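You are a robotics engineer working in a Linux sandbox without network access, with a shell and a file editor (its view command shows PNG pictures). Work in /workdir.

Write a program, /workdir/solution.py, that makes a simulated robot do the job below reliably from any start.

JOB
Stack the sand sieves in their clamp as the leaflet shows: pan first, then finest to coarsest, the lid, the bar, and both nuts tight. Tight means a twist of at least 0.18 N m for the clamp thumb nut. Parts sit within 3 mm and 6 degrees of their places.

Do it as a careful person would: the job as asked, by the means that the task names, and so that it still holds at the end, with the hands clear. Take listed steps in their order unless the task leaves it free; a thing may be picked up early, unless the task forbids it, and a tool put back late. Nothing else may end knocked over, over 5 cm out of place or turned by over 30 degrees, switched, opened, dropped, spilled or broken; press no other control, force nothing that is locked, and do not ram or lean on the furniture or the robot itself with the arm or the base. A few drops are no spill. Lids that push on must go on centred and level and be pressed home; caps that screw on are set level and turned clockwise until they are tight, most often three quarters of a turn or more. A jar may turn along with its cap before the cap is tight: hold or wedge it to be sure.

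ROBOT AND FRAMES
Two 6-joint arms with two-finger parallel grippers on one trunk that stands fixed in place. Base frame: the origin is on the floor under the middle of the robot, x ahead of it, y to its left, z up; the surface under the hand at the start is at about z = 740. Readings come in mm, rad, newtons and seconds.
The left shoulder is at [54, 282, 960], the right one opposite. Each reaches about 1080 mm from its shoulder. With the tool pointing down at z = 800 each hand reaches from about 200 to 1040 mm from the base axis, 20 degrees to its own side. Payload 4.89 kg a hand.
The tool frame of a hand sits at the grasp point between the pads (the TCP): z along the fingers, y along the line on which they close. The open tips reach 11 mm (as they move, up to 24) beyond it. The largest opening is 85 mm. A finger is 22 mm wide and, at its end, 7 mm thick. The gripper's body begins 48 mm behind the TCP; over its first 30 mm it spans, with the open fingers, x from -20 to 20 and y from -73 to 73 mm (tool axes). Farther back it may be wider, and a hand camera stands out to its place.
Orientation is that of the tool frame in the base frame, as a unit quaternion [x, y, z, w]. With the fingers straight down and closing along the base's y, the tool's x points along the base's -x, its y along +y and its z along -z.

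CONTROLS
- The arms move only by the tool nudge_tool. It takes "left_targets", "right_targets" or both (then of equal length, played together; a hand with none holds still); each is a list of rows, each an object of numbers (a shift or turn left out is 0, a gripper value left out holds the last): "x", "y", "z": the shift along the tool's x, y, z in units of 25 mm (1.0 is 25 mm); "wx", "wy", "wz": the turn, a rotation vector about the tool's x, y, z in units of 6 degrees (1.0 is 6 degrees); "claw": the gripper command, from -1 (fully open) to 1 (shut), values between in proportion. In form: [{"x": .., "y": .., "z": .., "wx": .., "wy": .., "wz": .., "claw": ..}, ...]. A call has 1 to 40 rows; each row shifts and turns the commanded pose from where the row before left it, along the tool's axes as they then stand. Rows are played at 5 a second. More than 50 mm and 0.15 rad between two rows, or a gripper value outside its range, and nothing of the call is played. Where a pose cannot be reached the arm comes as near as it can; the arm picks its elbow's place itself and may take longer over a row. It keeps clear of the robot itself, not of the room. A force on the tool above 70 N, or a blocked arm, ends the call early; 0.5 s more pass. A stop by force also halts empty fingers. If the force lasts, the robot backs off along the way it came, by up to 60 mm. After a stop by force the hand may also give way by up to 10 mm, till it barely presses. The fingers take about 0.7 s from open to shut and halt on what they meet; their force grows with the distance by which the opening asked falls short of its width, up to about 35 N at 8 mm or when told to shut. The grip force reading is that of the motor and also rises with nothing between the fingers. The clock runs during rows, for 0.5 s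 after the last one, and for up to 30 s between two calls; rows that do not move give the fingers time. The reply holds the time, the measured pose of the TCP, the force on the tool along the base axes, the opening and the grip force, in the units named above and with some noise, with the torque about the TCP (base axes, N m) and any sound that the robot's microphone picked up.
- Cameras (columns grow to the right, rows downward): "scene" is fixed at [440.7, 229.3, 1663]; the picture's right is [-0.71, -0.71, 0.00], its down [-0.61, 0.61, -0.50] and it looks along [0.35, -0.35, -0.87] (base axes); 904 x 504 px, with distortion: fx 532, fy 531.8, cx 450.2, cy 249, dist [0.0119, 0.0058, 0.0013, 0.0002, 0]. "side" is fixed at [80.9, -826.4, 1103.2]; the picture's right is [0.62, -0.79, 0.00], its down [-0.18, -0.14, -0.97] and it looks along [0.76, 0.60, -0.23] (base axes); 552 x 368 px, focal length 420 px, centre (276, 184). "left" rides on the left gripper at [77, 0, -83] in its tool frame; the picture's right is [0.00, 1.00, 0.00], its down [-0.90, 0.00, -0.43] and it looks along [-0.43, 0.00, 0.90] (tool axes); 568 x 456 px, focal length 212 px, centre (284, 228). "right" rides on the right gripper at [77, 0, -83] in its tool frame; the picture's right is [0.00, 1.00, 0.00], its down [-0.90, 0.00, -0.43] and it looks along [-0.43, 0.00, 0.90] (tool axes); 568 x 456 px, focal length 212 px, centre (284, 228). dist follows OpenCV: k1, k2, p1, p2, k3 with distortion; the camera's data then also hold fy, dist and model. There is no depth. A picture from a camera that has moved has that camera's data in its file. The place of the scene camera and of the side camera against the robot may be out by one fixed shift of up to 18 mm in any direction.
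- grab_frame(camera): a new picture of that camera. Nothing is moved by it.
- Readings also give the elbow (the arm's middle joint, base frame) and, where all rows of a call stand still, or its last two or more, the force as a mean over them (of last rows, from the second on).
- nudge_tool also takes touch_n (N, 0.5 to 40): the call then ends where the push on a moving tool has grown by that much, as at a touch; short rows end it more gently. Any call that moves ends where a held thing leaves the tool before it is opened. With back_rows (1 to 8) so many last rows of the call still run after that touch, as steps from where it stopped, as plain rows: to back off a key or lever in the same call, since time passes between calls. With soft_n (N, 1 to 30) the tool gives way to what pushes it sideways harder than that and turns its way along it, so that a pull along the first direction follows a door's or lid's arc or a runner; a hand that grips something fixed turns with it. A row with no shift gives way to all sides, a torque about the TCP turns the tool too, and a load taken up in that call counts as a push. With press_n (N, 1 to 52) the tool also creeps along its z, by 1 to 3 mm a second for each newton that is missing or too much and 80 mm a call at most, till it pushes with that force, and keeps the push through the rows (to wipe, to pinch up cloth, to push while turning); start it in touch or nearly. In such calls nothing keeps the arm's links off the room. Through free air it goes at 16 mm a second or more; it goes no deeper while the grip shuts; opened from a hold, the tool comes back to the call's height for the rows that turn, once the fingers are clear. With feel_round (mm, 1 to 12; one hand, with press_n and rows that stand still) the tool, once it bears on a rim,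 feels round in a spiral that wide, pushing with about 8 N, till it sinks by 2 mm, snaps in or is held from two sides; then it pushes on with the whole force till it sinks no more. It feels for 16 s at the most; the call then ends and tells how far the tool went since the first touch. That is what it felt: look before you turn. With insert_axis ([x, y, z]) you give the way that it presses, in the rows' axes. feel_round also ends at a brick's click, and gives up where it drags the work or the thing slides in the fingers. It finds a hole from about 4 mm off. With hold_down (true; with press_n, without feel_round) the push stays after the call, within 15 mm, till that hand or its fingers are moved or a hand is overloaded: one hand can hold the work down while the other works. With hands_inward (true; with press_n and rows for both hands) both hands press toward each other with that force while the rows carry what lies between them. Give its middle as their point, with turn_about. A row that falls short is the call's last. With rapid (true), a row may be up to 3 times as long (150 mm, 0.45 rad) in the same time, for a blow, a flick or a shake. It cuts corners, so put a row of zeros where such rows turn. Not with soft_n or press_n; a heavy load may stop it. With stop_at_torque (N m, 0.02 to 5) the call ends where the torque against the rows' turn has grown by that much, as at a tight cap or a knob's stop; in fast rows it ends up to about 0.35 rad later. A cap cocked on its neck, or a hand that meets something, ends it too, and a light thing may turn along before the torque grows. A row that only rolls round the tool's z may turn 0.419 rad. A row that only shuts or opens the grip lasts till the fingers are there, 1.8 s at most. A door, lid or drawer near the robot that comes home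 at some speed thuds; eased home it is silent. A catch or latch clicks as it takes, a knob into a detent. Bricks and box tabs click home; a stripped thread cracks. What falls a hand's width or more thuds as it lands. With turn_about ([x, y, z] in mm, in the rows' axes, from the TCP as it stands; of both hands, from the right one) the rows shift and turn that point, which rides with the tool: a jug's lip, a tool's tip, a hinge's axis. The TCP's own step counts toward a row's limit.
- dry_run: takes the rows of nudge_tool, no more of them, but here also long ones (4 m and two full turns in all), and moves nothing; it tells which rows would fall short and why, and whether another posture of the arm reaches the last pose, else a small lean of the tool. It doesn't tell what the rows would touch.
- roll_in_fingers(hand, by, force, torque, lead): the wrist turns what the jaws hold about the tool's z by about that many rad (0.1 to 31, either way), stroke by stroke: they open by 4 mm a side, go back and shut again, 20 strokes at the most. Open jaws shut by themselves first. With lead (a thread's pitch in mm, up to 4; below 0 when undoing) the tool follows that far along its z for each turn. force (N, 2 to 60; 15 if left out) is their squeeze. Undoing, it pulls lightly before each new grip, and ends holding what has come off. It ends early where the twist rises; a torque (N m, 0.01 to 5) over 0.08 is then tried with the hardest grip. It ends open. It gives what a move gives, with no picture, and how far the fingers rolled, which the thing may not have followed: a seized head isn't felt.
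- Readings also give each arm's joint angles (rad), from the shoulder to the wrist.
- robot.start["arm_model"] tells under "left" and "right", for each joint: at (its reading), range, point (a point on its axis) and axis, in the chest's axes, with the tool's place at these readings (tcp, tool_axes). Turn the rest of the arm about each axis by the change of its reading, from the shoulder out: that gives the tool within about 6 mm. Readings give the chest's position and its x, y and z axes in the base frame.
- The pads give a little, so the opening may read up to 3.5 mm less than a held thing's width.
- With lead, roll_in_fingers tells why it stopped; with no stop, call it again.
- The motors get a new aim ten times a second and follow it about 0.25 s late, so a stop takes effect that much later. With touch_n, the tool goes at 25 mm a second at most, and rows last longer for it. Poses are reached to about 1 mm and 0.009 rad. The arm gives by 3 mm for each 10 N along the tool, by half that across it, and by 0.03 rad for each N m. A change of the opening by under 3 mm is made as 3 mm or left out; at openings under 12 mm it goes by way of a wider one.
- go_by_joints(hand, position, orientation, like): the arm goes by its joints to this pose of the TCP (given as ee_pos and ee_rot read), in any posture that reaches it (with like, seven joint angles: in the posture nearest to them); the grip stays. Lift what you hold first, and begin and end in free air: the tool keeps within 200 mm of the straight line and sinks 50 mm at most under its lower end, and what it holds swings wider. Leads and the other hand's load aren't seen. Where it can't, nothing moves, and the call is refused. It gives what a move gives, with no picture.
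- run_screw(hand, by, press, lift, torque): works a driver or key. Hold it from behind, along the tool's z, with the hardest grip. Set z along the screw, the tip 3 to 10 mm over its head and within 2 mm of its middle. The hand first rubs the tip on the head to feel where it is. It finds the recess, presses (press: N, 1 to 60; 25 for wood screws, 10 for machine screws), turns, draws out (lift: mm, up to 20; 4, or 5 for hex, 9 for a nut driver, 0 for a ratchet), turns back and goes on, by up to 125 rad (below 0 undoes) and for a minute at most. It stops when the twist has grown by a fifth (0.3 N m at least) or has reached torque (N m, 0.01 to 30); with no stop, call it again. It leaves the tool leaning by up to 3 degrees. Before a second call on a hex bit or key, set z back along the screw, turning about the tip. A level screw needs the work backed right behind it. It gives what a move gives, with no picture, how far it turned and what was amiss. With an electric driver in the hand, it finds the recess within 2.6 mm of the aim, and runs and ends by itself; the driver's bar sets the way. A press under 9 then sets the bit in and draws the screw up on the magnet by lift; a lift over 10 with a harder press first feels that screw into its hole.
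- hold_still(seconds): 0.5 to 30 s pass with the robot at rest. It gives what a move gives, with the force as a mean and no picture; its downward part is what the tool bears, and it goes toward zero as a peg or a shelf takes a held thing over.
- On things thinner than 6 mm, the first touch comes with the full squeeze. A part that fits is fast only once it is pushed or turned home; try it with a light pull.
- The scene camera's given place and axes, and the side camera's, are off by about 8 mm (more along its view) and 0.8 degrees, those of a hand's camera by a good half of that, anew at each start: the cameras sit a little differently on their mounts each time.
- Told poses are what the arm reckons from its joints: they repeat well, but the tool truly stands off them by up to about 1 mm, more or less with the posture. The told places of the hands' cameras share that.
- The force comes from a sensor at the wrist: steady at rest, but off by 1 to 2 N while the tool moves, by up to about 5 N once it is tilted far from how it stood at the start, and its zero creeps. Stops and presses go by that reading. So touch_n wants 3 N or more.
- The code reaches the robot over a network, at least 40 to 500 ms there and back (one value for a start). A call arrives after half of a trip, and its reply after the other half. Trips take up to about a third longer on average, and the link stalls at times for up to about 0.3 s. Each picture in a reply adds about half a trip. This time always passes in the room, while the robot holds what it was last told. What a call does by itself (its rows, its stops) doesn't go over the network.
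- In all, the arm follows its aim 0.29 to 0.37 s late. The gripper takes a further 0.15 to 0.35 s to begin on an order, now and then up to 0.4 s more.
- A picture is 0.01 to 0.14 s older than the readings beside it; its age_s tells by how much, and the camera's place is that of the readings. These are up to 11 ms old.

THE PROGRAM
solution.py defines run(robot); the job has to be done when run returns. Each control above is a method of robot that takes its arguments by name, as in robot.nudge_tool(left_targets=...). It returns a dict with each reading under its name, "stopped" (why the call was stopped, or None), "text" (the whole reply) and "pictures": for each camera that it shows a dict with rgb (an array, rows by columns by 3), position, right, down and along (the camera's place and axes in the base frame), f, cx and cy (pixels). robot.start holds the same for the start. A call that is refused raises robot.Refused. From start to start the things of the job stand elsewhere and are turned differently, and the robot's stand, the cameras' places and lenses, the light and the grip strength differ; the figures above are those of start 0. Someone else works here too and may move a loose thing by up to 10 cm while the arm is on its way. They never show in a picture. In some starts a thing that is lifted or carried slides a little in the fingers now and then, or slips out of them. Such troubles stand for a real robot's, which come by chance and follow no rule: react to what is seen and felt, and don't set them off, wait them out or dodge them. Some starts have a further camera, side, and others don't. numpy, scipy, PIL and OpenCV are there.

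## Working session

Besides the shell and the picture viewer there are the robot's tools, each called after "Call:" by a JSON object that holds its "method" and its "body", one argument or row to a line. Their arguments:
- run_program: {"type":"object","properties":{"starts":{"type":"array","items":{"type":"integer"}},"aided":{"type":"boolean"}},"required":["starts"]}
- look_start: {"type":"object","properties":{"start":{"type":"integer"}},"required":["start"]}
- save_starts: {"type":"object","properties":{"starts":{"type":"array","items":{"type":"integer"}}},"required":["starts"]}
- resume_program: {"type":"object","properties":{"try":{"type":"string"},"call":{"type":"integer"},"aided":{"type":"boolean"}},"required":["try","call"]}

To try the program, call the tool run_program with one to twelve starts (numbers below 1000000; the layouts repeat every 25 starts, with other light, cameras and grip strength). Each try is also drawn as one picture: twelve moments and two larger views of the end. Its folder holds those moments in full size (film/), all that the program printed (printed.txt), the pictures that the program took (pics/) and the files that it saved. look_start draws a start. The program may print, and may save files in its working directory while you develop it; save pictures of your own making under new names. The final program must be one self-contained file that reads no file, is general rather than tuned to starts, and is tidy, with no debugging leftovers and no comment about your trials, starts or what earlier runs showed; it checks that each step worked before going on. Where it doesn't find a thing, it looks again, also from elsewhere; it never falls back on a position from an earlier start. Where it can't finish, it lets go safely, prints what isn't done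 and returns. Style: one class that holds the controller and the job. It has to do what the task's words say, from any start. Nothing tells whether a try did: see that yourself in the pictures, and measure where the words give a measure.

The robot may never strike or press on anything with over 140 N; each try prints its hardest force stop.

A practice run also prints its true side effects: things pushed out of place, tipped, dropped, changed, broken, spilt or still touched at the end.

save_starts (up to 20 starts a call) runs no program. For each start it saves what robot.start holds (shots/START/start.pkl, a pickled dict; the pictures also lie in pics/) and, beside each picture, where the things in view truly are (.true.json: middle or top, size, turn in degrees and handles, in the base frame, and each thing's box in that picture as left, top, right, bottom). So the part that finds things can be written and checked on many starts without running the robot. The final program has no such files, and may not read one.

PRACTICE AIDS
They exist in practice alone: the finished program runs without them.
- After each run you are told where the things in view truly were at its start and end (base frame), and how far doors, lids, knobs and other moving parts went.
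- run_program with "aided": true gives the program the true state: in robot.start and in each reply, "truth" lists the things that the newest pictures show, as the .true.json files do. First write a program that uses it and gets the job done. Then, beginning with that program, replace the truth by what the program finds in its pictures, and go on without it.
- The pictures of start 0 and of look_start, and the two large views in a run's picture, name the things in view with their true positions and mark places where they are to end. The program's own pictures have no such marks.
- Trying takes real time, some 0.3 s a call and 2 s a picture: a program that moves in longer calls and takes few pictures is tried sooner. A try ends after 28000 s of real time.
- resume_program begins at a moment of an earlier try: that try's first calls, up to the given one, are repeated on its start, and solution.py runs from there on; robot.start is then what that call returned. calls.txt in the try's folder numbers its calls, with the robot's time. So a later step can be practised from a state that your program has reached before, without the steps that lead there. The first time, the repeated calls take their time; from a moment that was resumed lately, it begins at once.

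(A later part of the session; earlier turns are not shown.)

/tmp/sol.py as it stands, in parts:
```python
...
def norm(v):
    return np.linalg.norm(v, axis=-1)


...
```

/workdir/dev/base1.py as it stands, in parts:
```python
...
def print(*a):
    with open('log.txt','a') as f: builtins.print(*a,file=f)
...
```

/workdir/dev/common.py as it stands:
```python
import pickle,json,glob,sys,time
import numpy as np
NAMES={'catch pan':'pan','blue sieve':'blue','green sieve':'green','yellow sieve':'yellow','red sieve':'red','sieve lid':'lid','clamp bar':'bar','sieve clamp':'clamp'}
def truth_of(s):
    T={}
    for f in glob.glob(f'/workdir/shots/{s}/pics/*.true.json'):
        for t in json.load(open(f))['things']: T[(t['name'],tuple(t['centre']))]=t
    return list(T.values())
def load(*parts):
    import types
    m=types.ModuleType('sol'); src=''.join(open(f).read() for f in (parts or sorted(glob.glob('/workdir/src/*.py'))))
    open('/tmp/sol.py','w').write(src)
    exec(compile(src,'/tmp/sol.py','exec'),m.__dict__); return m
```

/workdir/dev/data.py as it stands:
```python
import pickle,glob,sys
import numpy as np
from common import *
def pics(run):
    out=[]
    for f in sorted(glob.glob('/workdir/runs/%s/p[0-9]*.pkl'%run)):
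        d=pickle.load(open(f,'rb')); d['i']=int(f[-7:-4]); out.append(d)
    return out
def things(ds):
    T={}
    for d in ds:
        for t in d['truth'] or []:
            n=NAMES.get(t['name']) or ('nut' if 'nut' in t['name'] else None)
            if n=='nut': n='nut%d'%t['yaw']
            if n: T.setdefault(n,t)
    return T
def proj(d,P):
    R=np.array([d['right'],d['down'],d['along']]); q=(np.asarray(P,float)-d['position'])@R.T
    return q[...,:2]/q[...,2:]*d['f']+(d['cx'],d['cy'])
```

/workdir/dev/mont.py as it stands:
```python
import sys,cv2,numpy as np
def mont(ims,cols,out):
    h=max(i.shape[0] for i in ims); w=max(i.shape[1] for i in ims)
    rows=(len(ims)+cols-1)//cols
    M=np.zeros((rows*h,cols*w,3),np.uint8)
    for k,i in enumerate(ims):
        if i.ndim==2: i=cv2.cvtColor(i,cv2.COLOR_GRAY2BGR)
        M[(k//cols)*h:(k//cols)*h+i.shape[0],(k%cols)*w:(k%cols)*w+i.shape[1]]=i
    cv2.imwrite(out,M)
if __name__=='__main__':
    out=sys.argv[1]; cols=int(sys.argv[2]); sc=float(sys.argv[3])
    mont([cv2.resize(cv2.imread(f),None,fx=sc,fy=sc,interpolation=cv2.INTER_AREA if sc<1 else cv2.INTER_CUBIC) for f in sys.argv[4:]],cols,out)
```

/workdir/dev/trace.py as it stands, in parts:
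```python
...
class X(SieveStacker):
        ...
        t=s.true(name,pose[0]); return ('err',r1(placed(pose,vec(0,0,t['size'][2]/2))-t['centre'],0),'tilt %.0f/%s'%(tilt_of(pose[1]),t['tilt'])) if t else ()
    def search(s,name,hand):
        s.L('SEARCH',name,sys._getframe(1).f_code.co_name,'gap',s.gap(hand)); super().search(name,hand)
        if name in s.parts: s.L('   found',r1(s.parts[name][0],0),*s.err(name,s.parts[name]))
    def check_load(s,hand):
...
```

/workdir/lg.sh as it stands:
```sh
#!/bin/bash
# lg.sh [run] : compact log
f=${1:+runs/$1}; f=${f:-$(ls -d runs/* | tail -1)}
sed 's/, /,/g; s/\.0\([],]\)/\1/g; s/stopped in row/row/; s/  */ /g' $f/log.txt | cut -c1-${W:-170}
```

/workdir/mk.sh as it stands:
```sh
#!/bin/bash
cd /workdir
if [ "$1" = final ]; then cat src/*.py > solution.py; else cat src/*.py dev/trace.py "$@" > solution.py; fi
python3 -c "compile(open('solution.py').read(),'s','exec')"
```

```bash
cd /workdir && cat src/d_job.py src/e_nuts.py
```

```text
    # ------------------------------------------------------------------ looking round

    def look_from(self, hand, x, y, yaw, lean):
        """A picture from high over the table, from as near to that place as the arm can be."""
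        rotation = spin(yaw) @ pitch(-lean) @ DOWN
        points = np.linspace(vec(x, y, LOOK_HEIGHT), self.parking(hand), 30)
        opening = None if self.load[hand] else FULL_OPENING
        verdict = self.judge(hand, points, np.array([rotation] * len(points)), opening)
        self.make_way_for(hand)
        self.travel(hand, (points[np.argmax((verdict.slack > 15) & (verdict.room > 25))], rotation), opening)
        return self.snap(hand)

    def survey(self, ahead=0, aside=0, turned=0):
        return [self.look_from(hand, x + ahead, y + aside, yaw + turned, lean)
                for hand in HANDS for x, y, yaw, lean in LOOKOUTS[hand]]

    def take_stock(self):
        """Find everything, and with it where the cameras truly sit on the hands."""
        views = self.survey()
        for hand in HANDS:
            middle = [self.tints(view, CELLS[50:130, 60:320]) for view in views if view.hand == hand]
            self.table_tint[hand] = np.median(np.vstack([tint[seen] for tint, seen in middle]), 0)
        for change in ((50, 110, 25), (-50, -110, -25), None):
            noted = self.register(self.detect(views, calibrate=True))
            missing = [name for name in ("clamp", *PARTS) if name not in noted]
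            if not missing:
                return self.map_table(views)
            if change is None:
                raise RuntimeError("found no " + " and no ".join(missing))
            self.parts, self.clamp = {}, None
            views += self.survey(*change)

    def search(self, name, hand, missed=False):
        """Find a thing that isn't where it was: first from a few sides of that place, then all over the table.

        A part that was missed from close by, and yet seems to be there from afar, isn't lying flat.
        """
        spot = (self.clamp if name == "clamp" else self.parts[name])[0]
        outward = np.degrees(np.arctan2(*(spot - self.shoulder[hand])[1::-1]))
        views = [self.look_from(hand, *(spot - 110 * spin(yaw)[:, 0])[:2], yaw, 20) for yaw in outward + vec(45, 0, -45)]
        on_table = name in self.register([t for t in self.detect(views) if t.name not in NUTS or self.has_room(t)])
        if name != "clamp" and not (on_table and name in NUTS):
            flat = on_table and not (missed and norm(self.parts[name][0] - spot) < 12)
            pose = self.sight_fallen(views, name, 0 if on_table else 100)
            if pose and (pose[0][2] > TABLE_Z + 4 or not (flat or name in NUTS)):
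                self.parts[name] = pose
                return
        if on_table:
            return
        if self.load[hand]:
            self.put_aside(hand)
        for change in ((0, 0, 0), (50, 110, 25), (-50, -110, -25)):
            if name in self.register(self.detect(self.survey(*change))):
                return
        raise RuntimeError(f"can't find the {name} any more")

    # ------------------------------------------------------------------ taking and carrying

    def take(self, name, transfer):
        """Close in on a part, making sure on the way that it is still there; grip it and lift it."""
        hand, hold, planned = transfer.hand, HOLDS[kind_of(name)], self.parts[name]

        def tool(height):
            return compose(compose(self.parts[name], (height * UP, spin(transfer.pick_yaw - yaw_of(planned[1])))), transfer.grasp)

        self.make_way_for(hand)
        if self.travel(hand, tool(70), hold.opening):
            self.setbacks.append((name, hand, transfer.lean))
            self.park(hand)
            return False
        for height in (30, 0):
            pose = self.sight_part(self.snap(hand), name)
            self.parts[name] = pose or self.parts[name]
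            if pose is None or norm(pose[0] - planned[0]) > 6:
                break
            if height == 0:
                self.settle(hand, tool(30), 0.8)
            self.move(hand, tool(height), 5, touch_n=6)
            if abs(self.pose(hand)[0] - tool(height)[0])[2] > 3:
                pose = None
                break
        else:
            self.close_on(hand, name, compose(tool(0), inverse(transfer.grasp)))
            if self.holding(hand):
                self.rise(hand, 70)
            return self.check_load(hand) is not None
        self.rise(hand, max(0.0, (tool(70)[0] - self.aim[hand][0])[2]))
        if pose is None:
            self.search(name, hand, missed=True)
        return False

    def close_on(self, hand, name, pose):
        self.grip(hand, 0)
        seat = compose(inverse(self.pose(hand)), pose)
        self.load[hand] = Record(name=name, seat=seat, first_seat=seat, source=pose)
        self.parts.pop(name, None)

    def wants_new_grip(self, hand):
        """Whether the part has slid so far in the fingers that it is better set down and taken anew."""
        load = self.load[hand]
        shift, rotation = compose(inverse(load.first_seat), load.seat)
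        return (norm(shift) + tilt_of(rotation) / 4 > (3.5 if load.name in NUTS else 7)
                and sum(setback[0] == load.name for setback in self.setbacks) < 2)

    def holding(self, hand):
        low, high = HOLDS[kind_of(self.load[hand].name)].gap
        return low < self.gap(hand) < high

    def held_pose(self, hand):
        return compose(self.pose(hand), self.load[hand].seat)

    def tool_for(self, hand, pose):
        """Where the tool has to be for what it holds to be at this pose."""
        return compose(pose, inverse(self.load[hand].seat))

    def check_load(self, hand):
        """See how the part sits in the fingers now, and give the picture. None if it is gone; it is then looked for."""
        load = self.load[hand]
        if self.holding(hand):
            view = self.snap(hand)
            pinch, toll = vec(0, 0, TIP - 10), 1.2 if load.name in NUTS else 0.6
            slides = [(vec(x, 0, z), np.eye(3)) for x in (0, -8, 8, -16, 16) for z in (0, -8, 8, 16)]
            slides += [(pinch - pitch(swing) @ pinch, pitch(swing)) for swing in (12, -12, 25, -25)]
            guesses = [compose(view.tool, compose(slide, load.seat)) for slide in slides]
            found = self.fits([view], load.name, guesses, IN_HAND)
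            if found:  # each mm of slide has to be borne out by more edge points
                best = max(found, key=lambda thing: thing.hits - toll * norm(thing.pose[0] - guesses[0][0]))
                load.seat = compose(inverse(view.tool), best.pose)
            self.rest(0.5)
            if self.holding(hand):
                return view
        self.let_go(hand)
        self.rise(hand, max(0.0, TABLE_Z + 110 - self.aim[hand][0][2]))
        self.search(load.name, hand)
        return None

    def let_go(self, hand):
        """Open the fingers; the part is taken to be on the table below till it is seen elsewhere."""
        name, (origin, rotation) = self.load[hand].name, self.held_pose(hand)
        self.grip(hand, HOLDS[kind_of(name)].release)
        self.load[hand] = None
        self.parts[name] = (vec(*origin[:2], TABLE_Z), spin(yaw_of(rotation)))

    def lower(self, hand, depth, touch=3.5):
        """Go straight down by that much, or till the tool bears on something."""
        self.rest(0.5)
        free, end = self.force(hand), raised(self.aim[hand], -depth)
        for _ in range(4):
            if not self.move(hand, end, 1.0, touch_n=touch, free=False) or not self.holding(hand):
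                break
            self.rest(0.5)
            if (self.force(hand) - free)[2] > 0.4 * touch:
                break

    def set_down(self, hand, pose):
        if self.travel(hand, self.tool_for(hand, raised(pose, 70))) == "no clear way":
            return False
        if self.check_load(hand):
            self.move(hand, self.tool_for(hand, raised(pose, 10)), 5, touch_n=6)
            self.lower(hand, 18)
            self.let_go(hand)
            self.rise(hand, 70)
        return True

    def put_aside(self, hand):
        """Set what the hand holds down on the table, where it came from or on another free spot."""
        name, source, here = self.load[hand].name, self.load[hand].source, self.held_pose(hand)[0]
        spots = self.free_spots(name)
        if source[0][2] < TABLE_Z + 1 and norm(source[0] - here) < 90:
            spots.append((source[0], yaw_of(source[1]), np.inf))
        for spot, yaw, _ in sorted(spots, key=lambda s: 0.1 * norm(s[0] - here) - s[2])[:200]:
            yaws, costs = self.table_costs(hand, name, (spot, spin(float(yaw))))
            if costs.min() < 8 and self.set_down(hand, (spot, spin(yaws[np.argmin(costs)]))):
                return
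        raise RuntimeError(f"found no room to set the {name} down")

    def turning_site(self, hand, grasps):
        """A pose on the free table at which the hand can hold a nut with each of these grasps."""
        name, here = self.load[hand].name, self.held_pose(hand)[0]
        sites = [(spot, spin(yaw)) for spot, _, _ in self.free_spots(name)[::3] for yaw in range(-90, 91, 30)]
        tools = [raised(compose(site, grasp), height) for site in sites for grasp in grasps for height in (0, 70)]
        verdict = self.judge(hand, *map(np.array, zip(*tools)), HOLDS["nut"].opening, beside=("table",))
        ease = np.min([verdict.slack - 10, 3 * verdict.room - 12, 140 - verdict.roll], 0).reshape(len(sites), -1).min(1)
        if ease.max() < 0:
            raise RuntimeError(f"found no room to turn the {name} over")
        spots = np.array([spot for spot, _ in sites])
        inland = self.look_up(self.margin, spots).clip(0, 100)
        return sites[np.argmax(ease.clip(None, 30) + 0.1 * inland - 0.02 * norm(spots - here))]

    def turn_over(self, hand):
        """Right the held nut, which is collar up: stand it on its rim, take a new grip and lay it on its collar."""
        name = self.load[hand].name
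        first, upright, second = (self.grasp("nut", lean) for lean in (43, 0, -47))
        site = self.turning_site(hand, (first, upright, second))

        def on_rim(tip, height):
            return compose(site, ((NUT_RADIUS + height) * UP - pitch(tip) @ UP * NUT_HEIGHT / 2, pitch(tip)))

        def pick(pose, grasp):
            self.settle(hand, raised(compose(pose, grasp), 10))
            self.move(hand, compose(pose, grasp), 2, touch_n=5)
            self.close_on(hand, name, pose)
            self.rise(hand, 25)

        if not self.set_down(hand, site) or self.travel(hand, raised(compose(site, upright), 30), HOLDS["nut"].opening):
            return
        lying = self.sight_part(self.snap(hand), name)
        if lying is None or norm(lying[0] - site[0]) > 15 or not self.collar_up[name]:
            return
        self.move(hand, raised(compose((lying[0], site[1]), first), 30))
        pick((lying[0], site[1]), first)
        self.move(hand, self.tool_for(hand, on_rim(90, 20)))
        self.settle(hand, self.tool_for(hand, on_rim(90, 6)))
        self.lower(hand, 9)
        self.grip(hand, 2 * NUT_RADIUS + 5)
        self.rise(hand, 8)
        pick(on_rim(-90, -1), second)
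        self.collar_up[name] = False
        self.set_down(hand, site)

    # ------------------------------------------------------------------ stacking

    def place_of(self, name):
        """Where a part's underside belongs; a ring or the lid goes into the ring below as that stands."""
        foot = self.rod(self.nuts[name].side) if name in NUTS else self.clamp[0] + self.top_offset * (name != "bar")
        return foot + self.stack_height() * UP

    def watch_clamp(self, view, spread=WELL_KNOWN, reach=5):
        """Correct the clamp's pose by a picture; tells whether the picture shows it where it should be."""
        pose = self.sight(view, "clamp", self.clamp, spread, reach)
        self.clamp = pose or self.clamp
        if pose is None and "bar" in self.stacked:
            pose = self.sight(view, "bar", raised(self.clamp, self.stack_height() - BAR_TOP), WELL_KNOWN, 4)
        return pose is not None

    def bring(self, hand):
        """Carry the held part to over its place, which is checked from there. Gives its yaw on the clamp, or None."""
        name, found = self.load[hand].name, False
        for _ in range(4):
            yaws, costs = self.stack_costs(hand, name, self.place_of(name))
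            yaw, planned = yaws[np.argmin(costs)], self.clamp
            over = raised((self.place_of(name), spin(yaw)), self.entry_height(kind_of(name)))
            if not np.isfinite(costs.min()) or self.travel(hand, self.tool_for(hand, over)) == "no clear way":
                return None
            view = self.check_load(hand)
            if view is None:
                return None
            if not self.watch_clamp(view, ON_TABLE, 12) and not found:
                self.search("clamp", hand)
                if not self.load[hand]:
                    return None
                found = True
            elif norm(self.held_pose(hand)[0] - over[0]) < 5 and norm(self.clamp[0] - planned[0]) < 4:
                return yaw - yaw_of(planned[1])
        return None

    def height_left(self, hand):
        return (self.held_pose(hand)[0] - self.place_of(self.load[hand].name))[2]

    def feel_in(self, hand, depth, home):
        """Lower a part with holes onto the rods, feeling round wherever it catches."""
        self.move(hand, raised(self.aim[hand], -depth), 1.0, touch_n=4, free=False)
        for _ in range(3):
            if not self.holding(hand) or self.height_left(hand) < home:
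                break
            self.play(hand, [self.aim[hand]] * 3, press_n=7, feel_round=4, insert_axis=(-self.aim[hand][1][2]).tolist())
            self.aim[hand] = self.pose(hand)

    def nest(self, hand, yaw):
        """Lower the held part into its place; where it lands on an edge, try again a little to one side."""
        name, rod = self.load[hand].name, ROD_TOP - self.stack_height()
        kind = kind_of(name)
        catch, home = {"bar": (rod - BAR_UNDERSIDE, 4.0), "nut": (rod, rod - 2.5)}.get(kind, (RING_HEIGHT - RING_PITCH, 2.8))
        if kind in ("bar", "nut"):
            tries = [(0, twist) for twist in (0, 0, 0.5, -0.5, 1, -1)]
        else:
            tries = [(nudge, 0) for nudge in (0, 0, *circle(1.5, 0, 6), *circle(3.0, 0, 10))]

        def over(height, nudge, twist):
            return self.tool_for(hand, (self.place_of(name) + nudge + height * UP, spin(yaw + twist) @ self.clamp[1]))

        for offsets in tries:
            self.move(hand, over(catch + 9, *offsets), 6, touch_n=8)
            view = self.check_load(hand)
            if view is None or kind == "nut" and self.wants_new_grip(hand):
                return False
            self.watch_clamp(view)
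            self.settle(hand, over(catch + 4, *offsets), 0.5)
            if kind in ("bar", "nut"):
                self.feel_in(hand, catch + 8, home)
            else:
                self.lower(hand, catch + 8)
            if self.check_load(hand) is None:
                return False
            if self.height_left(hand) < home:
                return True
            self.rise(hand, max(0.0, catch + 4 - self.height_left(hand)))
        return False

    def leave(self, hand):
        """Let go of a nested part and see whether it sits right; if it doesn't, take hold of it again."""
        load, grasp, rotation = self.load[hand], self.pose(hand), self.held_pose(hand)[1]
        name, place = load.name, self.place_of(load.name) + FREE_TURNS * THREAD_PITCH * (load.name in NUTS) * UP
        self.let_go(hand)
        self.parts[name] = (place, spin(yaw_of(rotation)))
        for height in (45, 75):
            self.move(hand, raised(grasp, height))
            view = self.snap(hand)
            self.watch_clamp(view)
            pose = self.sight(view, name, self.parts[name], ON_STACK)
            seated = pose is not None and pose[0][2] - place[2] < 3.5 and tilt_of(pose[1]) < 4
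            if seated:
                break
        del self.parts[name]
        if seated:
            offset = (pose[0] - self.clamp[0]) * (1, 1, 0)
            self.top_offset = unit(offset) * max(0.0, norm(offset) - 0.5)
            self.move(hand, raised(grasp, max(height, self.entry_height(kind_of(name)))))
        else:
            self.move(hand, grasp, 5, touch_n=6)
            self.grip(hand, 0)
            self.load[hand] = load
        return seated

    def fit_in(self, hand):
        """Put the held part in its place and leave it there. Tells whether that worked."""
        yaw = None if self.wants_new_grip(hand) else self.bring(hand)
        for _ in range(3):
            if yaw is None or not self.nest(hand, yaw):
                break
            if self.leave(hand):
                return True
        if self.load[hand] and yaw is not None:
            self.rise(hand, max(0.0, self.entry_height(kind_of(self.load[hand].name)) - self.height_left(hand)))
        return False

    def install(self, name):
        """Fetch a part, by way of a spot in between if need be, and put it in its place."""
        for _ in range(14):
            transfer = self.plan(name, self.place_of(name))
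            if transfer is None:
                raise RuntimeError(f"no hand can bring the {name} to its place")
            hand = transfer.hand
            if not self.take(name, transfer):
                continue
            if self.collar_up[name]:
                self.turn_over(hand)
            elif transfer.spot is not None:
                self.set_down(hand, (transfer.spot, spin(transfer.place_yaw)))
            elif self.fit_in(hand):
                self.stacked.append(name)
                return
            if self.load[hand]:
                self.setbacks.append((name, hand, transfer.lean))
                self.put_aside(hand)
        raise RuntimeError(f"the {name} wouldn't go into its place")

    # ------------------------------------------------------------------ the nuts

    def share_rods(self):
        """Give each nut the rod that is the easier to bring it to."""
        def cost(name, side):
            transfer = self.plan(name, self.rod(side) + self.stack_height() * UP)
            return transfer.cost if transfer else 1e3

        side = min((1, -1), key=lambda s: cost(NUTS[0], s) + cost(NUTS[1], -s))
        self.nuts = {name: Record(name=name, side=s, turned=0.0) for name, s in zip(NUTS, (side, -side))}

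    def plan_strokes(self, nut):
        """Choose the hand, its lean and the range of yaws with which a nut on its rod is turned."""
        nut.origin = self.place_of(nut.name)
        yaws, choices = np.arange(-170.0, 171, 10), []
        for hand in HANDS:
            costs = self.site_costs(hand, nut.name, nut.origin, yaws, (0, 40), ("table", "plate", "stack", "rod"))
            for grasp, row in zip(self.grasps("nut"), costs):
                choices += [(grasp.cost + row[i:i + n + 1].mean() + 30 / n, hand, grasp.pose, yaws[i + n], 10.0 * n)
                            for n in range(4, 19) for i in range(len(yaws) - n)]
        cost, nut.hand, nut.grasp, nut.first_yaw, nut.span = min(choices, key=lambda choice: choice[0])
        if not np.isfinite(cost):
            raise RuntimeError(f"no hand can turn the {nut.name}")

    @staticmethod
    def nut_pose(nut, yaw=0.0):
        """Where a nut should be after the turns that it has had."""
        return nut.origin + max(0.0, FREE_TURNS - nut.turned / 360) * THREAD_PITCH * UP, spin(yaw)

    def nut_tool(self, nut, yaw):
        return compose(self.nut_pose(nut, yaw), nut.grasp)

    def reach_nut(self, nut):
        """Look where a nut is on its rod, and bring the open fingers down round it."""
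        hand = nut.hand
        for _ in range(5):
            self.make_way_for(hand)
            self.travel(hand, raised(self.nut_tool(nut, nut.first_yaw), 35), HOLDS["nut"].opening)
            pose = self.sight(self.snap(hand), nut.name, self.nut_pose(nut), ON_ROD)
            if pose is None:
                self.search("clamp", hand)
                self.plan_strokes(nut)
                hand = nut.hand
                continue
            nut.origin[:2], nut.gap = pose[0][:2], pose[0][2] - nut.origin[2]
            goal = self.nut_tool(nut, nut.first_yaw)
            self.move(hand, goal, 5, touch_n=8)
            if norm(self.pose(hand)[0] - goal[0]) < 4:
                return
            self.rise(hand, 30)
        raise RuntimeError(f"can't get at the {nut.name}")

    def stroke(self, nut, angle, step=8.0, **options):
        """Swing back with open fingers, grip the nut and turn it clockwise. Tells whether the fingers kept it."""
        hand = nut.hand
        yaw = yaw_of(self.aim[hand][1] @ nut.grasp[1].T)
        if self.gap(hand) < HOLDS["nut"].release:
            arc = [self.nut_tool(nut, y) for y in np.linspace(yaw, nut.first_yaw, int(abs(nut.first_yaw - yaw) / 8) + 2)]
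            self.play(hand, [self.aim[hand]] + self.line(self.aim[hand], arc[0]) + arc[1:], HOLDS["nut"].opening)
        self.settle(hand, self.nut_tool(nut, nut.first_yaw))
        pivot, axes = inverse(nut.grasp)
        count = int(angle / step) + 1
        row = dict(zip(("wx", "wy", "wz"), (-axes[:, 2] * angle / count / 6).tolist()))
        self.state = self.robot.nudge_tool(**{hand + "_targets": [{"claw": 1}] + [row] * count},
                                           turn_about=pivot.tolist(), **options)
        self.aim[hand] = self.pose(hand)
        if not HOLDS["nut"].gap[0] < self.gap(hand) < HOLDS["nut"].gap[1]:
            return False
        nut.turned += nut.first_yaw - yaw_of(self.pose(hand)[1] @ axes)
        return True

    def quit_nut(self, nut):
        pose = self.aim[nut.hand]
        self.play(nut.hand, [pose] * 2 + self.line(pose, raised(pose, 35), 20), HOLDS["nut"].opening)

    def run_down(self, nut):
        """Run a nut from the tip of its rod down to just over the bar."""
        self.plan_strokes(nut)
        for _ in range(25):
            left = 360 * (FREE_TURNS - 0.4) - nut.turned
            if left < 60:
                return
            self.reach_nut(nut)
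            strokes = int(np.ceil(left / nut.span))
            for _ in range(strokes):
                if not self.stroke(nut, left / strokes, soft_n=2) or norm(self.force(nut.hand)) > 10:
                    break
            self.quit_nut(nut)
        raise RuntimeError(f"the {nut.name} doesn't run down its rod")

    def tighten(self):
        """Turn the nuts in turn, a third of a turn at a time so that the bar stays level, till both hold twice running.

        The pads slide on a nut that is tight, so it can't be overdone. A short slow stroke then tries its twist.
        """
        held = 0
        for visit in range(24):
            nut = self.nuts[NUTS[1 - visit % 2]]
            self.reach_nut(nut)
            strokes = int(np.ceil(110 / nut.span))
            gripped = all(self.stroke(nut, 110 / strokes, soft_n=2) for _ in range(strokes))
            gripped = gripped and self.stroke(nut, 30, 2.0, stop_at_torque=TIGHT_TWIST)
            held = held + 1 if gripped and "torque" in str(self.state["stopped"]) and nut.gap < 3 else 0
            self.quit_nut(nut)
            if held >= (4 if visit < 12 else 2):
                return
        raise RuntimeError("the nuts didn't come tight")

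    # ------------------------------------------------------------------ the job

    def assemble(self):
        for name in PARTS[len(self.stacked):]:
            if name == NUTS[0]:
                self.share_rods()
            self.install(name)
            if name in NUTS:
                self.run_down(self.nuts[name])
        self.tighten()

    def clear_away(self, hand):
        """Set down what the hand still holds, and take it out of the way."""
        try:
            if self.load[hand]:
                self.put_aside(hand)
            self.park(hand)
        except (RuntimeError, self.robot.Refused) as trouble:
            print(f"The {hand} hand isn't clear: {trouble}.")

    def work(self):
        try:
            self.take_stock()
            self.assemble()
            print(f"The sieves are stacked, and both nuts held against a twist of {TIGHT_TWIST} N m.")
        except (RuntimeError, self.robot.Refused) as trouble:
            left = [name for name in PARTS if name not in self.stacked]
            print(f"Not done: {trouble}. Not in place: {', '.join(left) or 'nothing'}. The nuts are not known to be tight.")
        for hand in HANDS:
            self.clear_away(hand)


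def run(robot):
    SieveStacker(robot).work()
```

```bash
cd /workdir && python3 - <<'E'
s=open('dev/trace.py').read()
s=s.replace("def search(s,name,hand):","def search(s,name,hand,**k):").replace("super().search(name,hand)\n","super().search(name,hand,**k)\n")
open('dev/trace.py','w').write(s)
E
cat rd.sh rv.sh res.sh; ls runs | tail -15; cut -c1-220 runs/034_start204/log.txt | tail -40
```

```text
#!/bin/bash
for d in runs/$1_*$2; do echo "== $(basename $d)"; W=${W:-120} ./lg.sh $(basename $d) | grep -v "PLAN.*(\|lowered\|register\|feel \|STROKES\|TIGHTEN\|SOUND\|SEARCH.*check_load\|see .* OK\|collar" | sed 's/ t[0-9]* / /' | tail -${H:-16}; done
#!/bin/bash
# rv.sh NNN : short review of a batch
for d in runs/$1_*; do echo "== $(basename $d)"; W=${W:-140} ./lg.sh $(basename $d) | grep -v "PLAN\|lowered\|register.*cla\|feel \|STROKES\|TIGHTEN" | head -${H:-14}; done
#!/bin/bash
# res.sh RUN CALL : build a solution that resumes from that saved state
cd /workdir
cat > dev/x_res.py <<F

def run(robot):
    s=revive(robot,'/workdir/runs/$1/state_$2.pkl'); s.aim={k:s.pose(k) for k in HANDS}; s.take_stock=lambda:None; t0=time.time()
    X.dump=lambda s,t,f=X.dump:(vars(s).pop('take_stock',0),f(s,t))
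    try: s.work()
    except Exception: log(traceback.format_exc()); raise
    s.L('END',s.stacked,'%.0fs'%(time.time()-t0))
F
./mk.sh dev/x_res.py $3
033_start153
033_start154
033_start155
034_start200
034_start201
034_start202
034_start203
034_start204
034_start205
034_start206
034_start208
034_start209
034_start210
034_start211
034_start212
[26 t46 p11] register pan(693,-505)0.56 gre(743,-680)0.95 red(901,-466)0.84 blu(820,-14)0.83 yel(732,192)0.80 fir(886,109)0.95 fir(963,-586)0.93 bar(694,-285)0.98 lid(663,-85)0.90 cla(884,-267)0.87
[26 t46 p11] PLAN pan ('right', 'lean', 0, -15, 100, False, 'cost 0.8') 0.5s
[46 t88 p16]    lowered pan [0.3, -0.0, 0.6] F [0.2, -0.3, 0.8] gap 3.5
[52 t95 p18] PLAN blue ('right', 'lean', 0, 15, 100, False, 'cost 0.8') 0.5s
[61 t109 p21]    held take blue d [0.4, -0.1, -4.6] 0 err [1.0, -1.0, -0.0] tilt 0/0
[74 t134 p23]    lowered blue [0.1, 0.0, -0.6] F [-0.7, 0.2, 1.3] gap 4.3
[80 t141 p25] PLAN green ('right', 'lean', 0, -30, 100, False, 'cost 0.8') 0.5s
[102 t180 p30]    lowered green [0.1, -0.8, 0.4] F [0.1, 0.1, 0.2] gap 3.9
[108 t187 p32] PLAN yellow ('right', 'lean', 0, 0, -70, False, 'cost 0.5') 0.5s
[130 t225 p37]    lowered yellow [-0.1, -0.3, -0.6] F [-0.4, -0.1, 0.3] gap 3.1
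[136 t231 p39] PLAN red ('right', 'lean', 0, -15, -40, False, 'cost 0.1') 0.4s
[161 t269 p44]    lowered red [0.1, -0.2, -0.2] F [0.3, -0.3, 0.2] gap 4.3
[167 t275 p46] PLAN lid ('right', 'lean', 0, 15, -20, False, 'cost 0.1') 0.1s
[190 t308 p51]    lowered lid [0.0, 0.1, -0.6] F [-0.2, -0.1, 0.1] gap 24.2
[196 t314 p53] PLAN bar ('right', 'lean', 0, 290, 282, False, 'cost 0.9') 0.0s
[206 t328 p56]    STOP travel stopped in row 4 (right hand): the held thing left the tool; the commanded pose is now the measured one F [-0.2, 0.3, -0.8] gap 0.0
[208 t331 p56] SEARCH bar check_load gap 35.9
[214 t342 p59] register fir(963,-586)0.95 cla(884,-267)0.91
[214 t342 p59]    found [793.0, -298.0, 737.0] err [120.0, 15.0, -6.0] tilt 58/90
[214 t342 p59] PLAN bar None 1.1s
[215 t356 p59] END 6  306s
```

```bash
cd /workdir/dev && cat pk.py rig.py && python3 pk.py 034_start204 2 56 57 58 59 && ls ../runs/034_start204 | grep -v pkl
```

```text
import sys,cv2,pickle
sys.path.insert(0,'/workdir/dev')
from mont import mont
run=sys.argv[1]; cols=int(sys.argv[2]); ims=[]
for a in sys.argv[3:]:
    d=pickle.load(open('/workdir/runs/%s/p%03d.pkl'%(run,int(a.split(':')[0])),'rb'))
    i=d['rgb'][:,:,::-1].copy()
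    if ':' in a:
        x,y,w=map(int,a.split(':')[1].split(',')); i=cv2.resize(cv2.getRectSubPix(i,(w,int(w*.8)),(x,y)),(568,456),interpolation=cv2.INTER_CUBIC)
    cv2.putText(i,a+' '+str(d['tag']),(4,16),0,.55,(0,255,0),1); ims.append(i)
mont(ims,cols,'/workdir/pics/m.png')
from data import *
import cv2,types
from mont import mont
np.set_printoptions(precision=2,suppress=True,linewidth=220)
M=load()
globals().update({k:v for k,v in M.__dict__.items() if not k.startswith('__')})
FLAT=ON_TABLE
class Fake:
    def __init__(s): s.start=pickle.load(open('/workdir/shots/0/start.pkl','rb'))
    def grab_frame(s,camera): return {'pictures':{camera:s.d}}
def new(): return SieveStacker(Fake())
def snap(S,d):
    S.robot.d=d; S.state=dict(S.state,**d['read']); v=S.snap(d['cam']); v.d=d; return v
def tpose(t):
    return vec(*t['centre'][:2],t['foot_top_z'][0] if t['tilt']==0 else t['centre'][2]-t['size'][2]/2),spin(t['yaw'])
def bgr(v,k=1): return cv2.resize(v.d['rgb'][:,:,::-1],None,fx=k,fy=k,interpolation=cv2.INTER_CUBIC)
def nm(n): return NUTS[0] if n.startswith('nut') else n
def overlay(S,v,found,k=2):
    im=bgr(v,k)
    for vv,i,e in found:
        if vv is v:
            for p,n,o,w,m in zip(e.pixels,e.normals,e.offset,e.weight,e.miss):
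                q=((p+n*(o-m))+.5)*k-.5; cv2.circle(im,tuple((q*16).round().astype(int)),16,(0,255,0) if w>.4 and abs(m)<1 else (255,0,255),-1,cv2.LINE_AA,4)
    return im
def truecal(run,tags=('survey',)):
    S=new(); ds=[d for d in pics(run) if d['cam'] in HANDS]; T=things([d for d in ds if d['tag']=='survey'])
    vs=[snap(S,d) for d in ds if d['tag'] in tags]
    th=[Record(name=nm(n),pose=tpose(t),spread=FLAT,t=t) for n,t in T.items()]
    f=S.fit(vs,th,(9,4,2,2),True)
    return S,ds,vs,th,f
def learn(S,vs):
    for h in HANDS:
        got=[S.tints(v,CELLS[50:130,60:320]) for v in vs if v.hand==h]
        S.table_tint[h]=np.median(np.vstack([t[s] for t,s in got]),0)
def restore(run,k,nsurvey=12):
    st=int(run.split('start')[1]); F=Fake()
    import os
    if os.path.exists(f'/workdir/shots/{st}/start.pkl'): F.start=pickle.load(open(f'/workdir/shots/{st}/start.pkl','rb'))
    S=SieveStacker(F); get=lambda i:pickle.load(open(f'/workdir/runs/{run}/p{i:03d}.pkl','rb'))
    vs=[snap(S,get(i)) for i in range(nsurvey)]; learn(S,vs); S.register(S.detect(vs,True)); S.map_table(vs)
    d=get(k); vars(S).update(d['mem']); S.stacked=d['stacked']; S.state=dict(S.state,**d['read']); S.aim={h:S.pose(h) for h in HANDS}
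    return S,vs
def at(run,k):
    S=new(); d=pickle.load(open(f'/workdir/runs/{run}/p{k:03d}.pkl','rb')); vars(S).update(d['mem']); S.stacked=d['stacked']; return S,snap(S,d)
calls.txt
film
film.png
log.txt
pics
printed.txt
solution.py
```

View /workdir/pics/m.png

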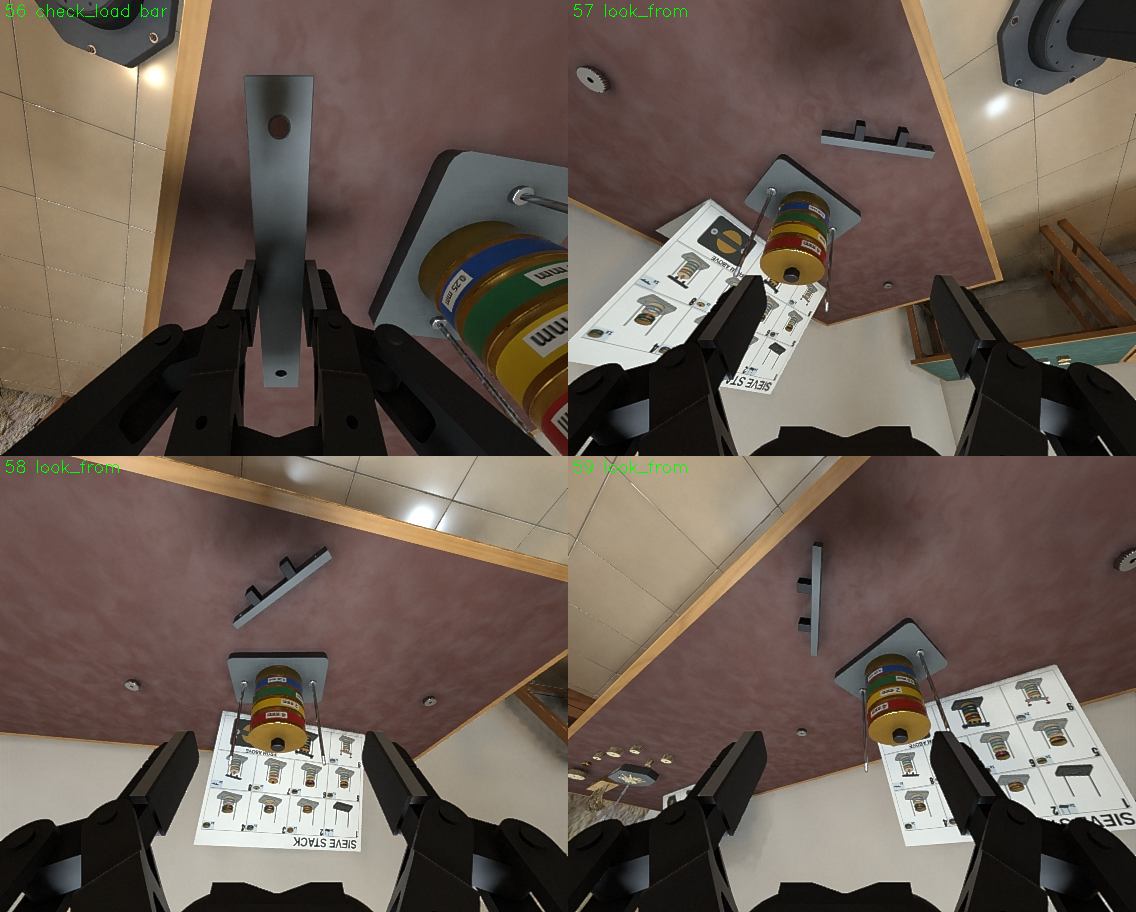

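```bash
cd /workdir && cat runs/034_start211/printed.txt | cut -c1-260 | head -30; ./rd.sh 034 2>&1 | cut -c1-130 | head -70
```

```text
The sieves are stacked, and both nuts held against a twist of 0.22 N m.
== 034_start200
 self.assemble()
 ~~~~~~~~~~~~~^^
 File "solution.py",line 1295,in assemble
 self.install(name)
 ~~~~~~~~~~~~^^^^^^
 File "solution.py",line 1411,in install
 def install(s,name): s.dump(name); return super().install(name)
 ~~~~~~~~~~~~~~~^^^^^^
 File "solution.py",line 1167,in install
 if not self.take(name,transfer):
 ~~~~~~~~~^^^^^^^^^^^^^^^^
 File "solution.py",line 912,in take
 self.search(name,hand,missed=True)
 ~~~~~~~~~~~^^^^^^^^^^^^^^^^^^^^^^^^^
TypeError: X.search() got an unexpected keyword argument 'missed'

== 034_start201
[490 p82] END 9 - - 19 8 19 17 1103s
== 034_start202
 self.assemble()
 ~~~~~~~~~~~~~^^
 File "solution.py",line 1295,in assemble
 self.install(name)
 ~~~~~~~~~~~~^^^^^^
 File "solution.py",line 1411,in install
 def install(s,name): s.dump(name); return super().install(name)
 ~~~~~~~~~~~~~~~^^^^^^
 File "solution.py",line 1167,in install
 if not self.take(name,transfer):
 ~~~~~~~~~^^^^^^^^^^^^^^^^
 File "solution.py",line 912,in take
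 self.search(name,hand,missed=True)
 ~~~~~~~~~~~^^^^^^^^^^^^^^^^^^^^^^^^^
TypeError: X.search() got an unexpected keyword argument 'missed'

== 034_start203
 self.assemble()
 ~~~~~~~~~~~~~^^
 File "solution.py",line 1295,in assemble
 self.install(name)
 ~~~~~~~~~~~~^^^^^^
 File "solution.py",line 1411,in install
 def install(s,name): s.dump(name); return super().install(name)
 ~~~~~~~~~~~~~~~^^^^^^
 File "solution.py",line 1167,in install
 if not self.take(name,transfer):
 ~~~~~~~~~^^^^^^^^^^^^^^^^
 File "solution.py",line 912,in take
 self.search(name,hand,missed=True)
 ~~~~~~~~~~~^^^^^^^^^^^^^^^^^^^^^^^^^
TypeError: X.search() got an unexpected keyword argument 'missed'

== 034_start204
[61 p21] held take blue d [0.4,-0.1,-4.6] 0 err [1,-1,-0] tilt 0/0
[206 p56] STOP travel row 4 (right hand): the held thing left the tool; the commanded pose is now the measured one 
[214 p59] found [793,-298,737] err [120,15,-6] tilt 58/90
[214 p59] PLAN bar None 1.1s
[215 p59] END 6 306s
== 034_start205
[241 p65] held nest first nut d [3.6,0.1,-2.2] 3 err [3,-0,-3] tilt 3/1
[242 p65] ASIDE install
[245 p66] held set_down first nut d [-0.1,0,-0.5] 1 err [3,1,-3] tilt 1/2
[486 p88] END 9 - - 1 1 1 1 1108s
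== 034_start206
 self.assemble()
 ~~~~~~~~~~~~~^^
 File "solution.py",line 1295,in assemble
 self.install(name)
 ~~~~~~~~~~~~^^^^^^
```

```bash
cd /workdir/dev && cat data.py inh.py | head -60; python3 - <<'E'
import pickle
d=pickle.load(open('/workdir/runs/034_start211/p050.pkl','rb'))
for t in d['truth']: print(t)
E
```

```text
import pickle,glob,sys
import numpy as np
from common import *
def pics(run):
    out=[]
    for f in sorted(glob.glob('/workdir/runs/%s/p[0-9]*.pkl'%run)):
        d=pickle.load(open(f,'rb')); d['i']=int(f[-7:-4]); out.append(d)
    return out
def things(ds):
    T={}
    for d in ds:
        for t in d['truth'] or []:
            n=NAMES.get(t['name']) or ('nut' if 'nut' in t['name'] else None)
            if n=='nut': n='nut%d'%t['yaw']
            if n: T.setdefault(n,t)
    return T
def proj(d,P):
    R=np.array([d['right'],d['down'],d['along']]); q=(np.asarray(P,float)-d['position'])@R.T
    return q[...,:2]/q[...,2:]*d['f']+(d['cx'],d['cy'])
from rig import *
import os,glob,time,collections
from multiprocessing import Pool
NAMES={'catch pan':'pan','blue sieve':'blue','green sieve':'green','yellow sieve':'yellow','red sieve':'red','sieve lid':'lid','clamp bar':'bar','sieve clamp':'clamp'}
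def truth(d,name,near):
    tr=[t for t in d['truth'] or [] if NAMES.get(t['name'])==name or (name in NUTS and 'nut' in t['name'])]
    return tr and min(tr,key=lambda t:norm(vec(*t['centre'])-near))
def one(run):
    out=[]
    for f in sorted(glob.glob(f'../runs/{run}/p*.pkl')):
        k=int(f[-7:-4])
        if not pickle.load(open(f,'rb'))['tag'].startswith('check_load'): continue
        S,v=at(run,k); load=S.load[v.hand]; t=truth(v.d,load.name,compose(v.tool,load.seat)[0])
        if not t: continue
        pinch=vec(0,0,TIP-10); res=[]
        for x,z,sw in [(x,z,0) for x in (0,-8,8,-16,16) for z in (0,-8,8,16)]+[(0,0,s) for s in (12,-12,25,-25)]:
            R=turn(vec(0,np.radians(sw),0)); th=Record(name=load.name,pose=compose(v.tool,compose((pinch-R@pinch+(x,0,z),R),load.seat)),spread=IN_HAND)
            S.fit([v],[th],(12,4,2)); e=norm(placed(th.pose,vec(0,0,t['size'][2]/2))-t['centre'])
            res.append((S.belief(th,.4 if load.name in NUTS else .5)>.05,th.hits,e,norm(th.pose[0]-compose(v.tool,load.seat)[0])))
        out.append((run,k,load.name,np.array(res)))
    return out
if __name__=='__main__':
    runs=[r for r in sorted(os.listdir('../runs')) if r[:3] in('025','026','028')]
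    R=sum(Pool(4).map(one,runs),[]); pickle.dump(R,open('/tmp/inh.pkl','wb'))

    def pick(a,pen): return np.argmax(a[:,1]-pen*a[:,3]+1000*a[:,0])
    for kind in ('ring','lid','bar','nut'):
        rs=[r for r in R if kind_of(r[2])==kind and not(r[0][-3:]=='142' and r[1]>90)]
        for pen in (.6,.9,1.2,1.5): print(kind,pen,np.percentile([r[3][pick(r[3],pen),2] for r in rs],[50,90,99,100]))
    for r in R:
        a=r[3]; i=pick(a,1.2)
        if a[i,2]>3.2: print(r[:3],a[0],i,a[i])
{'name': 'sieve clamp', 'centre': [841.0, -167.0, 841.0], 'size': [200.0, 136.0, 202.0], 'yaw': -87.0, 'tilt': 0, 'foot_top_z': [740.0, 942.0]}
{'name': 'catch pan', 'centre': [841.0, -168.0, 769.0], 'size': [102.0, 102.0, 34.0], 'yaw': 176.0, 'tilt': 0, 'foot_top_z': [752.0, 786.0]}
{'name': 'blue sieve', 'centre': [841.0, -167.0, 796.0], 'size': [102.0, 102.0, 34.0], 'yaw': 64.0, 'tilt': 0, 'foot_top_z': [779.0, 813.0]}
{'name': 'green sieve', 'centre': [841.0, -167.0, 823.0], 'size': [102.0, 102.0, 34.0], 'yaw': 106.0, 'tilt': 0, 'foot_top_z': [806.0, 840.0]}
{'name': 'yellow sieve', 'centre': [841.0, -167.0, 850.0], 'size': [102.0, 102.0, 34.0], 'yaw': -84.0, 'tilt': 0, 'foot_top_z': [833.0, 867.0]}
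{'name': 'red sieve', 'centre': [840.0, -168.0, 877.0], 'size': [102.0, 102.0, 34.0], 'yaw': 99.0, 'tilt': 0, 'foot_top_z': [860.0, 894.0]}
{'name': 'sieve lid', 'centre': [840.0, -169.0, 974.0], 'size': [100.0, 100.0, 27.0], 'yaw': 92.0, 'tilt': 1, 'foot_top_z': [960.0, 989.0]}
{'name': 'clamp bar', 'centre': [683.0, -139.0, 757.0], 'size': [180.0, 24.0, 34.0], 'yaw': -68.0, 'tilt': 0, 'foot_top_z': [740.0, 774.0]}
{'name': 'clamp thumb nut', 'centre': [911.0, 47.0, 747.0], 'size': [28.0, 28.0, 14.0], 'yaw': -161.0, 'tilt': 0, 'foot_top_z': [740.0, 754.0]}
{'name': 'clamp thumb nut', 'centre': [930.0, -560.0, 747.0], 'size': [28.0, 28.0, 14.0], 'yaw': -102.0, 'tilt': 0, 'foot_top_z': [740.0, 754.0]}
{'name': 'sieve leaflet', 'centre': [1136.0, -101.0, 873.0], 'size': [420.0, 193.0, 265.0], 'yaw': -94.0, 'tilt': 0, 'foot_top_z': [740.0, 1005.0]}
```

```bash
cd /workdir/dev && cat > offs.py <<'E'
import pickle,glob,os,sys,numpy as np
NAMES={'catch pan':'pan','blue sieve':'blue','green sieve':'green','yellow sieve':'yellow','red sieve':'red','sieve lid':'lid','clamp bar':'bar','sieve clamp':'clamp'}
mx=[]
for run in sorted(os.listdir('../runs')):
    if run[:3] not in sys.argv[1:]: continue
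    off={}
    for f in sorted(glob.glob(f'../runs/{run}/p[0-9]*.pkl'))[-8:]:
        d=pickle.load(open(f,'rb')); T={NAMES.get(t['name']):t for t in d['truth'] or []}
        if 'clamp' in T:
            for n in d['stacked']:
                if n in T: off[n]=np.array(T[n]['centre'][:2])-T['clamp']['centre'][:2]
    if off:
        m=max(np.linalg.norm(o) for o in off.values()); mx.append(m)
        print(run,' '.join('%s(%d,%d)'%(n[0],*o) for n,o in off.items()),'max %.1f'%m)
print(np.round(np.percentile(mx,[50,90,100]),1))
E
python3 offs.py 025 026 028 034
```

```text
025_start100 p(-1,1) b(0,1) g(-1,0) y(0,0) r(0,0) l(-1,0) b(-1,0) max 1.4
025_start101 p(0,0) b(0,0) g(0,0) y(0,-1) r(0,-1) l(-1,0) b(0,-1) max 1.0
025_start102 p(1,0) b(0,0) g(0,0) y(0,0) r(0,-1) l(0,0) b(1,0) max 1.0
025_start104 p(0,0) b(0,0) g(1,0) y(0,1) r(0,0) l(-1,1) b(0,1) max 1.4
026_start103 p(0,0) b(1,0) g(1,0) y(1,0) r(0,0) l(-1,0) b(1,0) max 1.0
026_start105 p(-1,0) b(-1,0) g(-1,0) y(-1,0) r(-1,1) l(-1,0) b(-1,0) max 1.4
026_start106 p(0,0) b(0,1) g(0,1) y(0,2) r(-1,1) l(-1,1) b(-1,-1) max 2.0
026_start108 p(0,0) b(0,0) g(1,1) y(0,1) r(0,0) l(0,-1) b(0,1) max 1.4
026_start109 p(0,-1) b(-1,-1) g(-1,-1) y(-1,0) r(0,-1) l(-1,-1) b(-1,1) max 1.4
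026_start110 p(0,0) b(0,0) g(0,1) y(0,1) r(0,1) l(0,0) b(0,-1) max 1.0
026_start111 p(0,0) b(-1,-1) g(-2,-1) y(-1,-1) r(-1,-2) l(-1,-2) b(0,1) max 2.2
026_start112 p(-1,0) b(-1,1) g(-1,0) y(-1,0) r(-2,0) l(-2,0) b(-1,0) max 2.0
026_start113 p(1,0) b(1,0) g(1,0) y(1,1) r(0,0) l(0,0) b(0,0) max 1.4
026_start114 p(0,0) b(0,0) g(0,0) y(-1,1) r(0,0) l(0,-1) b(-1,0) max 1.4
026_start115 p(0,0) b(0,0) g(0,1) y(0,1) r(-1,0) l(-1,0) b(0,0) max 1.0
026_start116 p(0,-1) b(0,-2) g(0,-1) y(-1,-1) r(0,-1) l(-1,-2) b(0,0) max 2.2
028_start107 p(0,0) b(0,-1) g(0,-1) y(0,0) r(0,-1) l(0,0) b(-1,-1) max 1.4
028_start117 p(0,0) b(0,0) g(-1,1) y(-1,0) r(0,0) l(-1,0) b(-1,0) max 1.4
028_start118 p(0,1) b(0,1) g(1,1) y(0,0) r(0,0) l(0,-1) b(0,0) max 1.4
028_start119 p(0,0) b(0,0) g(0,1) y(0,0) r(-1,0) l(-1,0) b(-1,-1) max 1.4
028_start132 p(0,1) b(0,0) g(0,0) y(0,0) r(0,-1) l(-1,-2) b(0,-1) max 2.2
028_start142 p(0,0) b(0,0) g(1,-1) y(1,-1) r(1,-1) l(0,-1) b(1,-1) max 1.4
028_start143 p(0,-1) b(0,-1) g(0,-1) y(-1,-1) r(-1,-1) l(-1,-1) b(1,0) max 1.4
028_start144 p(1,0) b(0,0) g(0,0) y(0,0) r(0,0) l(0,0) b(0,-1) max 1.0
034_start200 p(0,-1) b(0,-1) g(0,-1) y(0,-1) r(0,0) l(0,-1) max 1.0
034_start201 p(-1,0) b(-1,0) g(-1,0) y(-1,0) r(-1,-1) l(-1,0) b(-1,0) max 1.4
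034_start202 p(1,-1) b(1,-1) g(2,0) y(1,-1) max 2.0
034_start203 p(-1,0) b(-1,0) g(1,1) y(2,1) max 2.2
034_start204 p(0,0) b(-1,0) g(-1,0) y(-1,0) r(-1,0) l(-2,1) max 2.2
034_start205 p(0,0) b(0,0) g(0,0) y(0,0) r(-1,1) l(-1,1) b(0,-1) max 1.4
034_start206 p(1,0) b(1,0) g(1,-1) y(1,-2) r(1,-2) l(1,-3) max 3.2
034_start208 p(0,0) b(0,0) g(0,0) y(0,-1) r(0,-1) l(-1,-1) b(0,-1) max 1.4
034_start209 p(0,-1) max 1.0
034_start210 p(0,-1) b(0,-1) g(0,0) y(0,0) r(0,1) l(1,0) b(0,0) max 1.0
034_start211 p(0,-1) b(0,-1) g(0,0) y(0,-1) r(1,-2) l(1,-3) b(1,0) max 3.2
034_start212 p(-1,0) b(-1,1) g(0,0) y(0,0) r(-1,0) l(-1,0) b(0,0) max 1.4
[1.4 2.2 3.2]
```

```bash
cd /workdir && for s in 208 210 211 212; do ./rd.sh 034 start$s | cut -c1-130; done; grep -h lowered runs/034_start211/log.txt runs/034_start206/log.txt | cut -c1-110
```

```text
== 034_start208
[241 p59] held nest bar d [2.8,-0.1,-0.4] 3 err [-1,5,-1] tilt 4/4
[458 p82] END 9 - - 2 4 12 11 1039s
== 034_start210
[533 p86] END 9 - - 1 11 23 16 1174s
== 034_start211
[315 p72] held bring second nut d [3.4,-0.1,-3.9] 1 err [5,1,-4] tilt 2/0
[318 p73] held bring second nut d [0.1,-0.2,-0.4] 2 err [4,0,-5] tilt 2/2
[321 p74] held nest second nut d [-0.2,-0,0.2] 0 err [5,0,-5] tilt 0/0
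[322 p74] ASIDE install
[325 p75] held set_down second nut d [-0.4,0.1,1] 2 err [3,-2,-3] tilt 2/0
[345 p77] STOP rise row 4 (right hand): the held thing left the tool; the commanded pose is now the measured one F 
[353 p80] found [849,-341,740] err [-0,1,-0] tilt 0/0
[362 p82] STOP rise row 4 (right hand): the held thing left the tool; the commanded pose is now the measured one F 
[395 p97] found [853,-328,740] err [-0,0,-0] tilt 0/0
[507 p109] see reach_nut first nut NO q0.42 n13 d [-0.7,0.6,0.1] [0,-0,0] at [837.6,-93.1,931.1] tilt 0.0 true [83
[507 p109] SEARCH clamp reach_nut gap 44.1
[547 p115] END 9 - - 1 1 1 1 1119s
== 034_start212
[438 p81] stroke sec 115 of 110 -> 2405 h-0.2 F [-8,-8,2] 27.5 None
[454 p82] END 9 - - 1 1 1 3 1164s
[55 t103 p16]    lowered pan [0.0, 0.3, -0.2] F [-0.2, -0.5, 0.3] gap 4.5
[86 t154 p23]    lowered blue [0.3, 0.3, -0.8] F [-0.3, -0.3, 0.9] gap 3.9
[118 t208 p30]    lowered green [0.4, 0.4, -0.6] F [0.0, -0.4, 0.7] gap 3.9
[145 t252 p37]    lowered yellow [0.2, 0.6, -0.7] F [0.1, -0.8, 1.0] gap 3.6
[171 t293 p44]    lowered red [-0.2, -0.7, -2.0] F [0.1, -0.3, 0.8] gap 3.9
[199 t332 p51]    lowered lid [-0.3, -0.5, -1.7] F [-0.9, -0.1, 2.8] gap 24.0
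[335 t636 p75]    lowered second nut [-5.0, -98.8, -194.5] F [-0.8, -0.7, 0.4] gap 27.9
[58 t101 p16]    lowered pan [0.3, -0.3, -0.6] F [-0.4, 0.3, 0.0] gap 4.0
[86 t147 p23]    lowered blue [0.1, 0.3, -0.2] F [0.3, 0.8, 0.8] gap 4.8
[114 t191 p30]    lowered green [0.9, -0.7, -1.5] F [0.2, 0.2, -0.1] gap 4.0
[142 t235 p37]    lowered yellow [0.2, -0.2, -1.1] F [-0.1, 0.7, 0.2] gap 4.3
[176 t282 p44]    lowered red [0.2, -0.1, -1.9] F [0.2, -0.5, 0.2] gap 4.0
[212 t333 p51]    lowered lid [0.3, -0.4, 0.2] F [-1.0, 0.6, 1.7] gap 23.6
```

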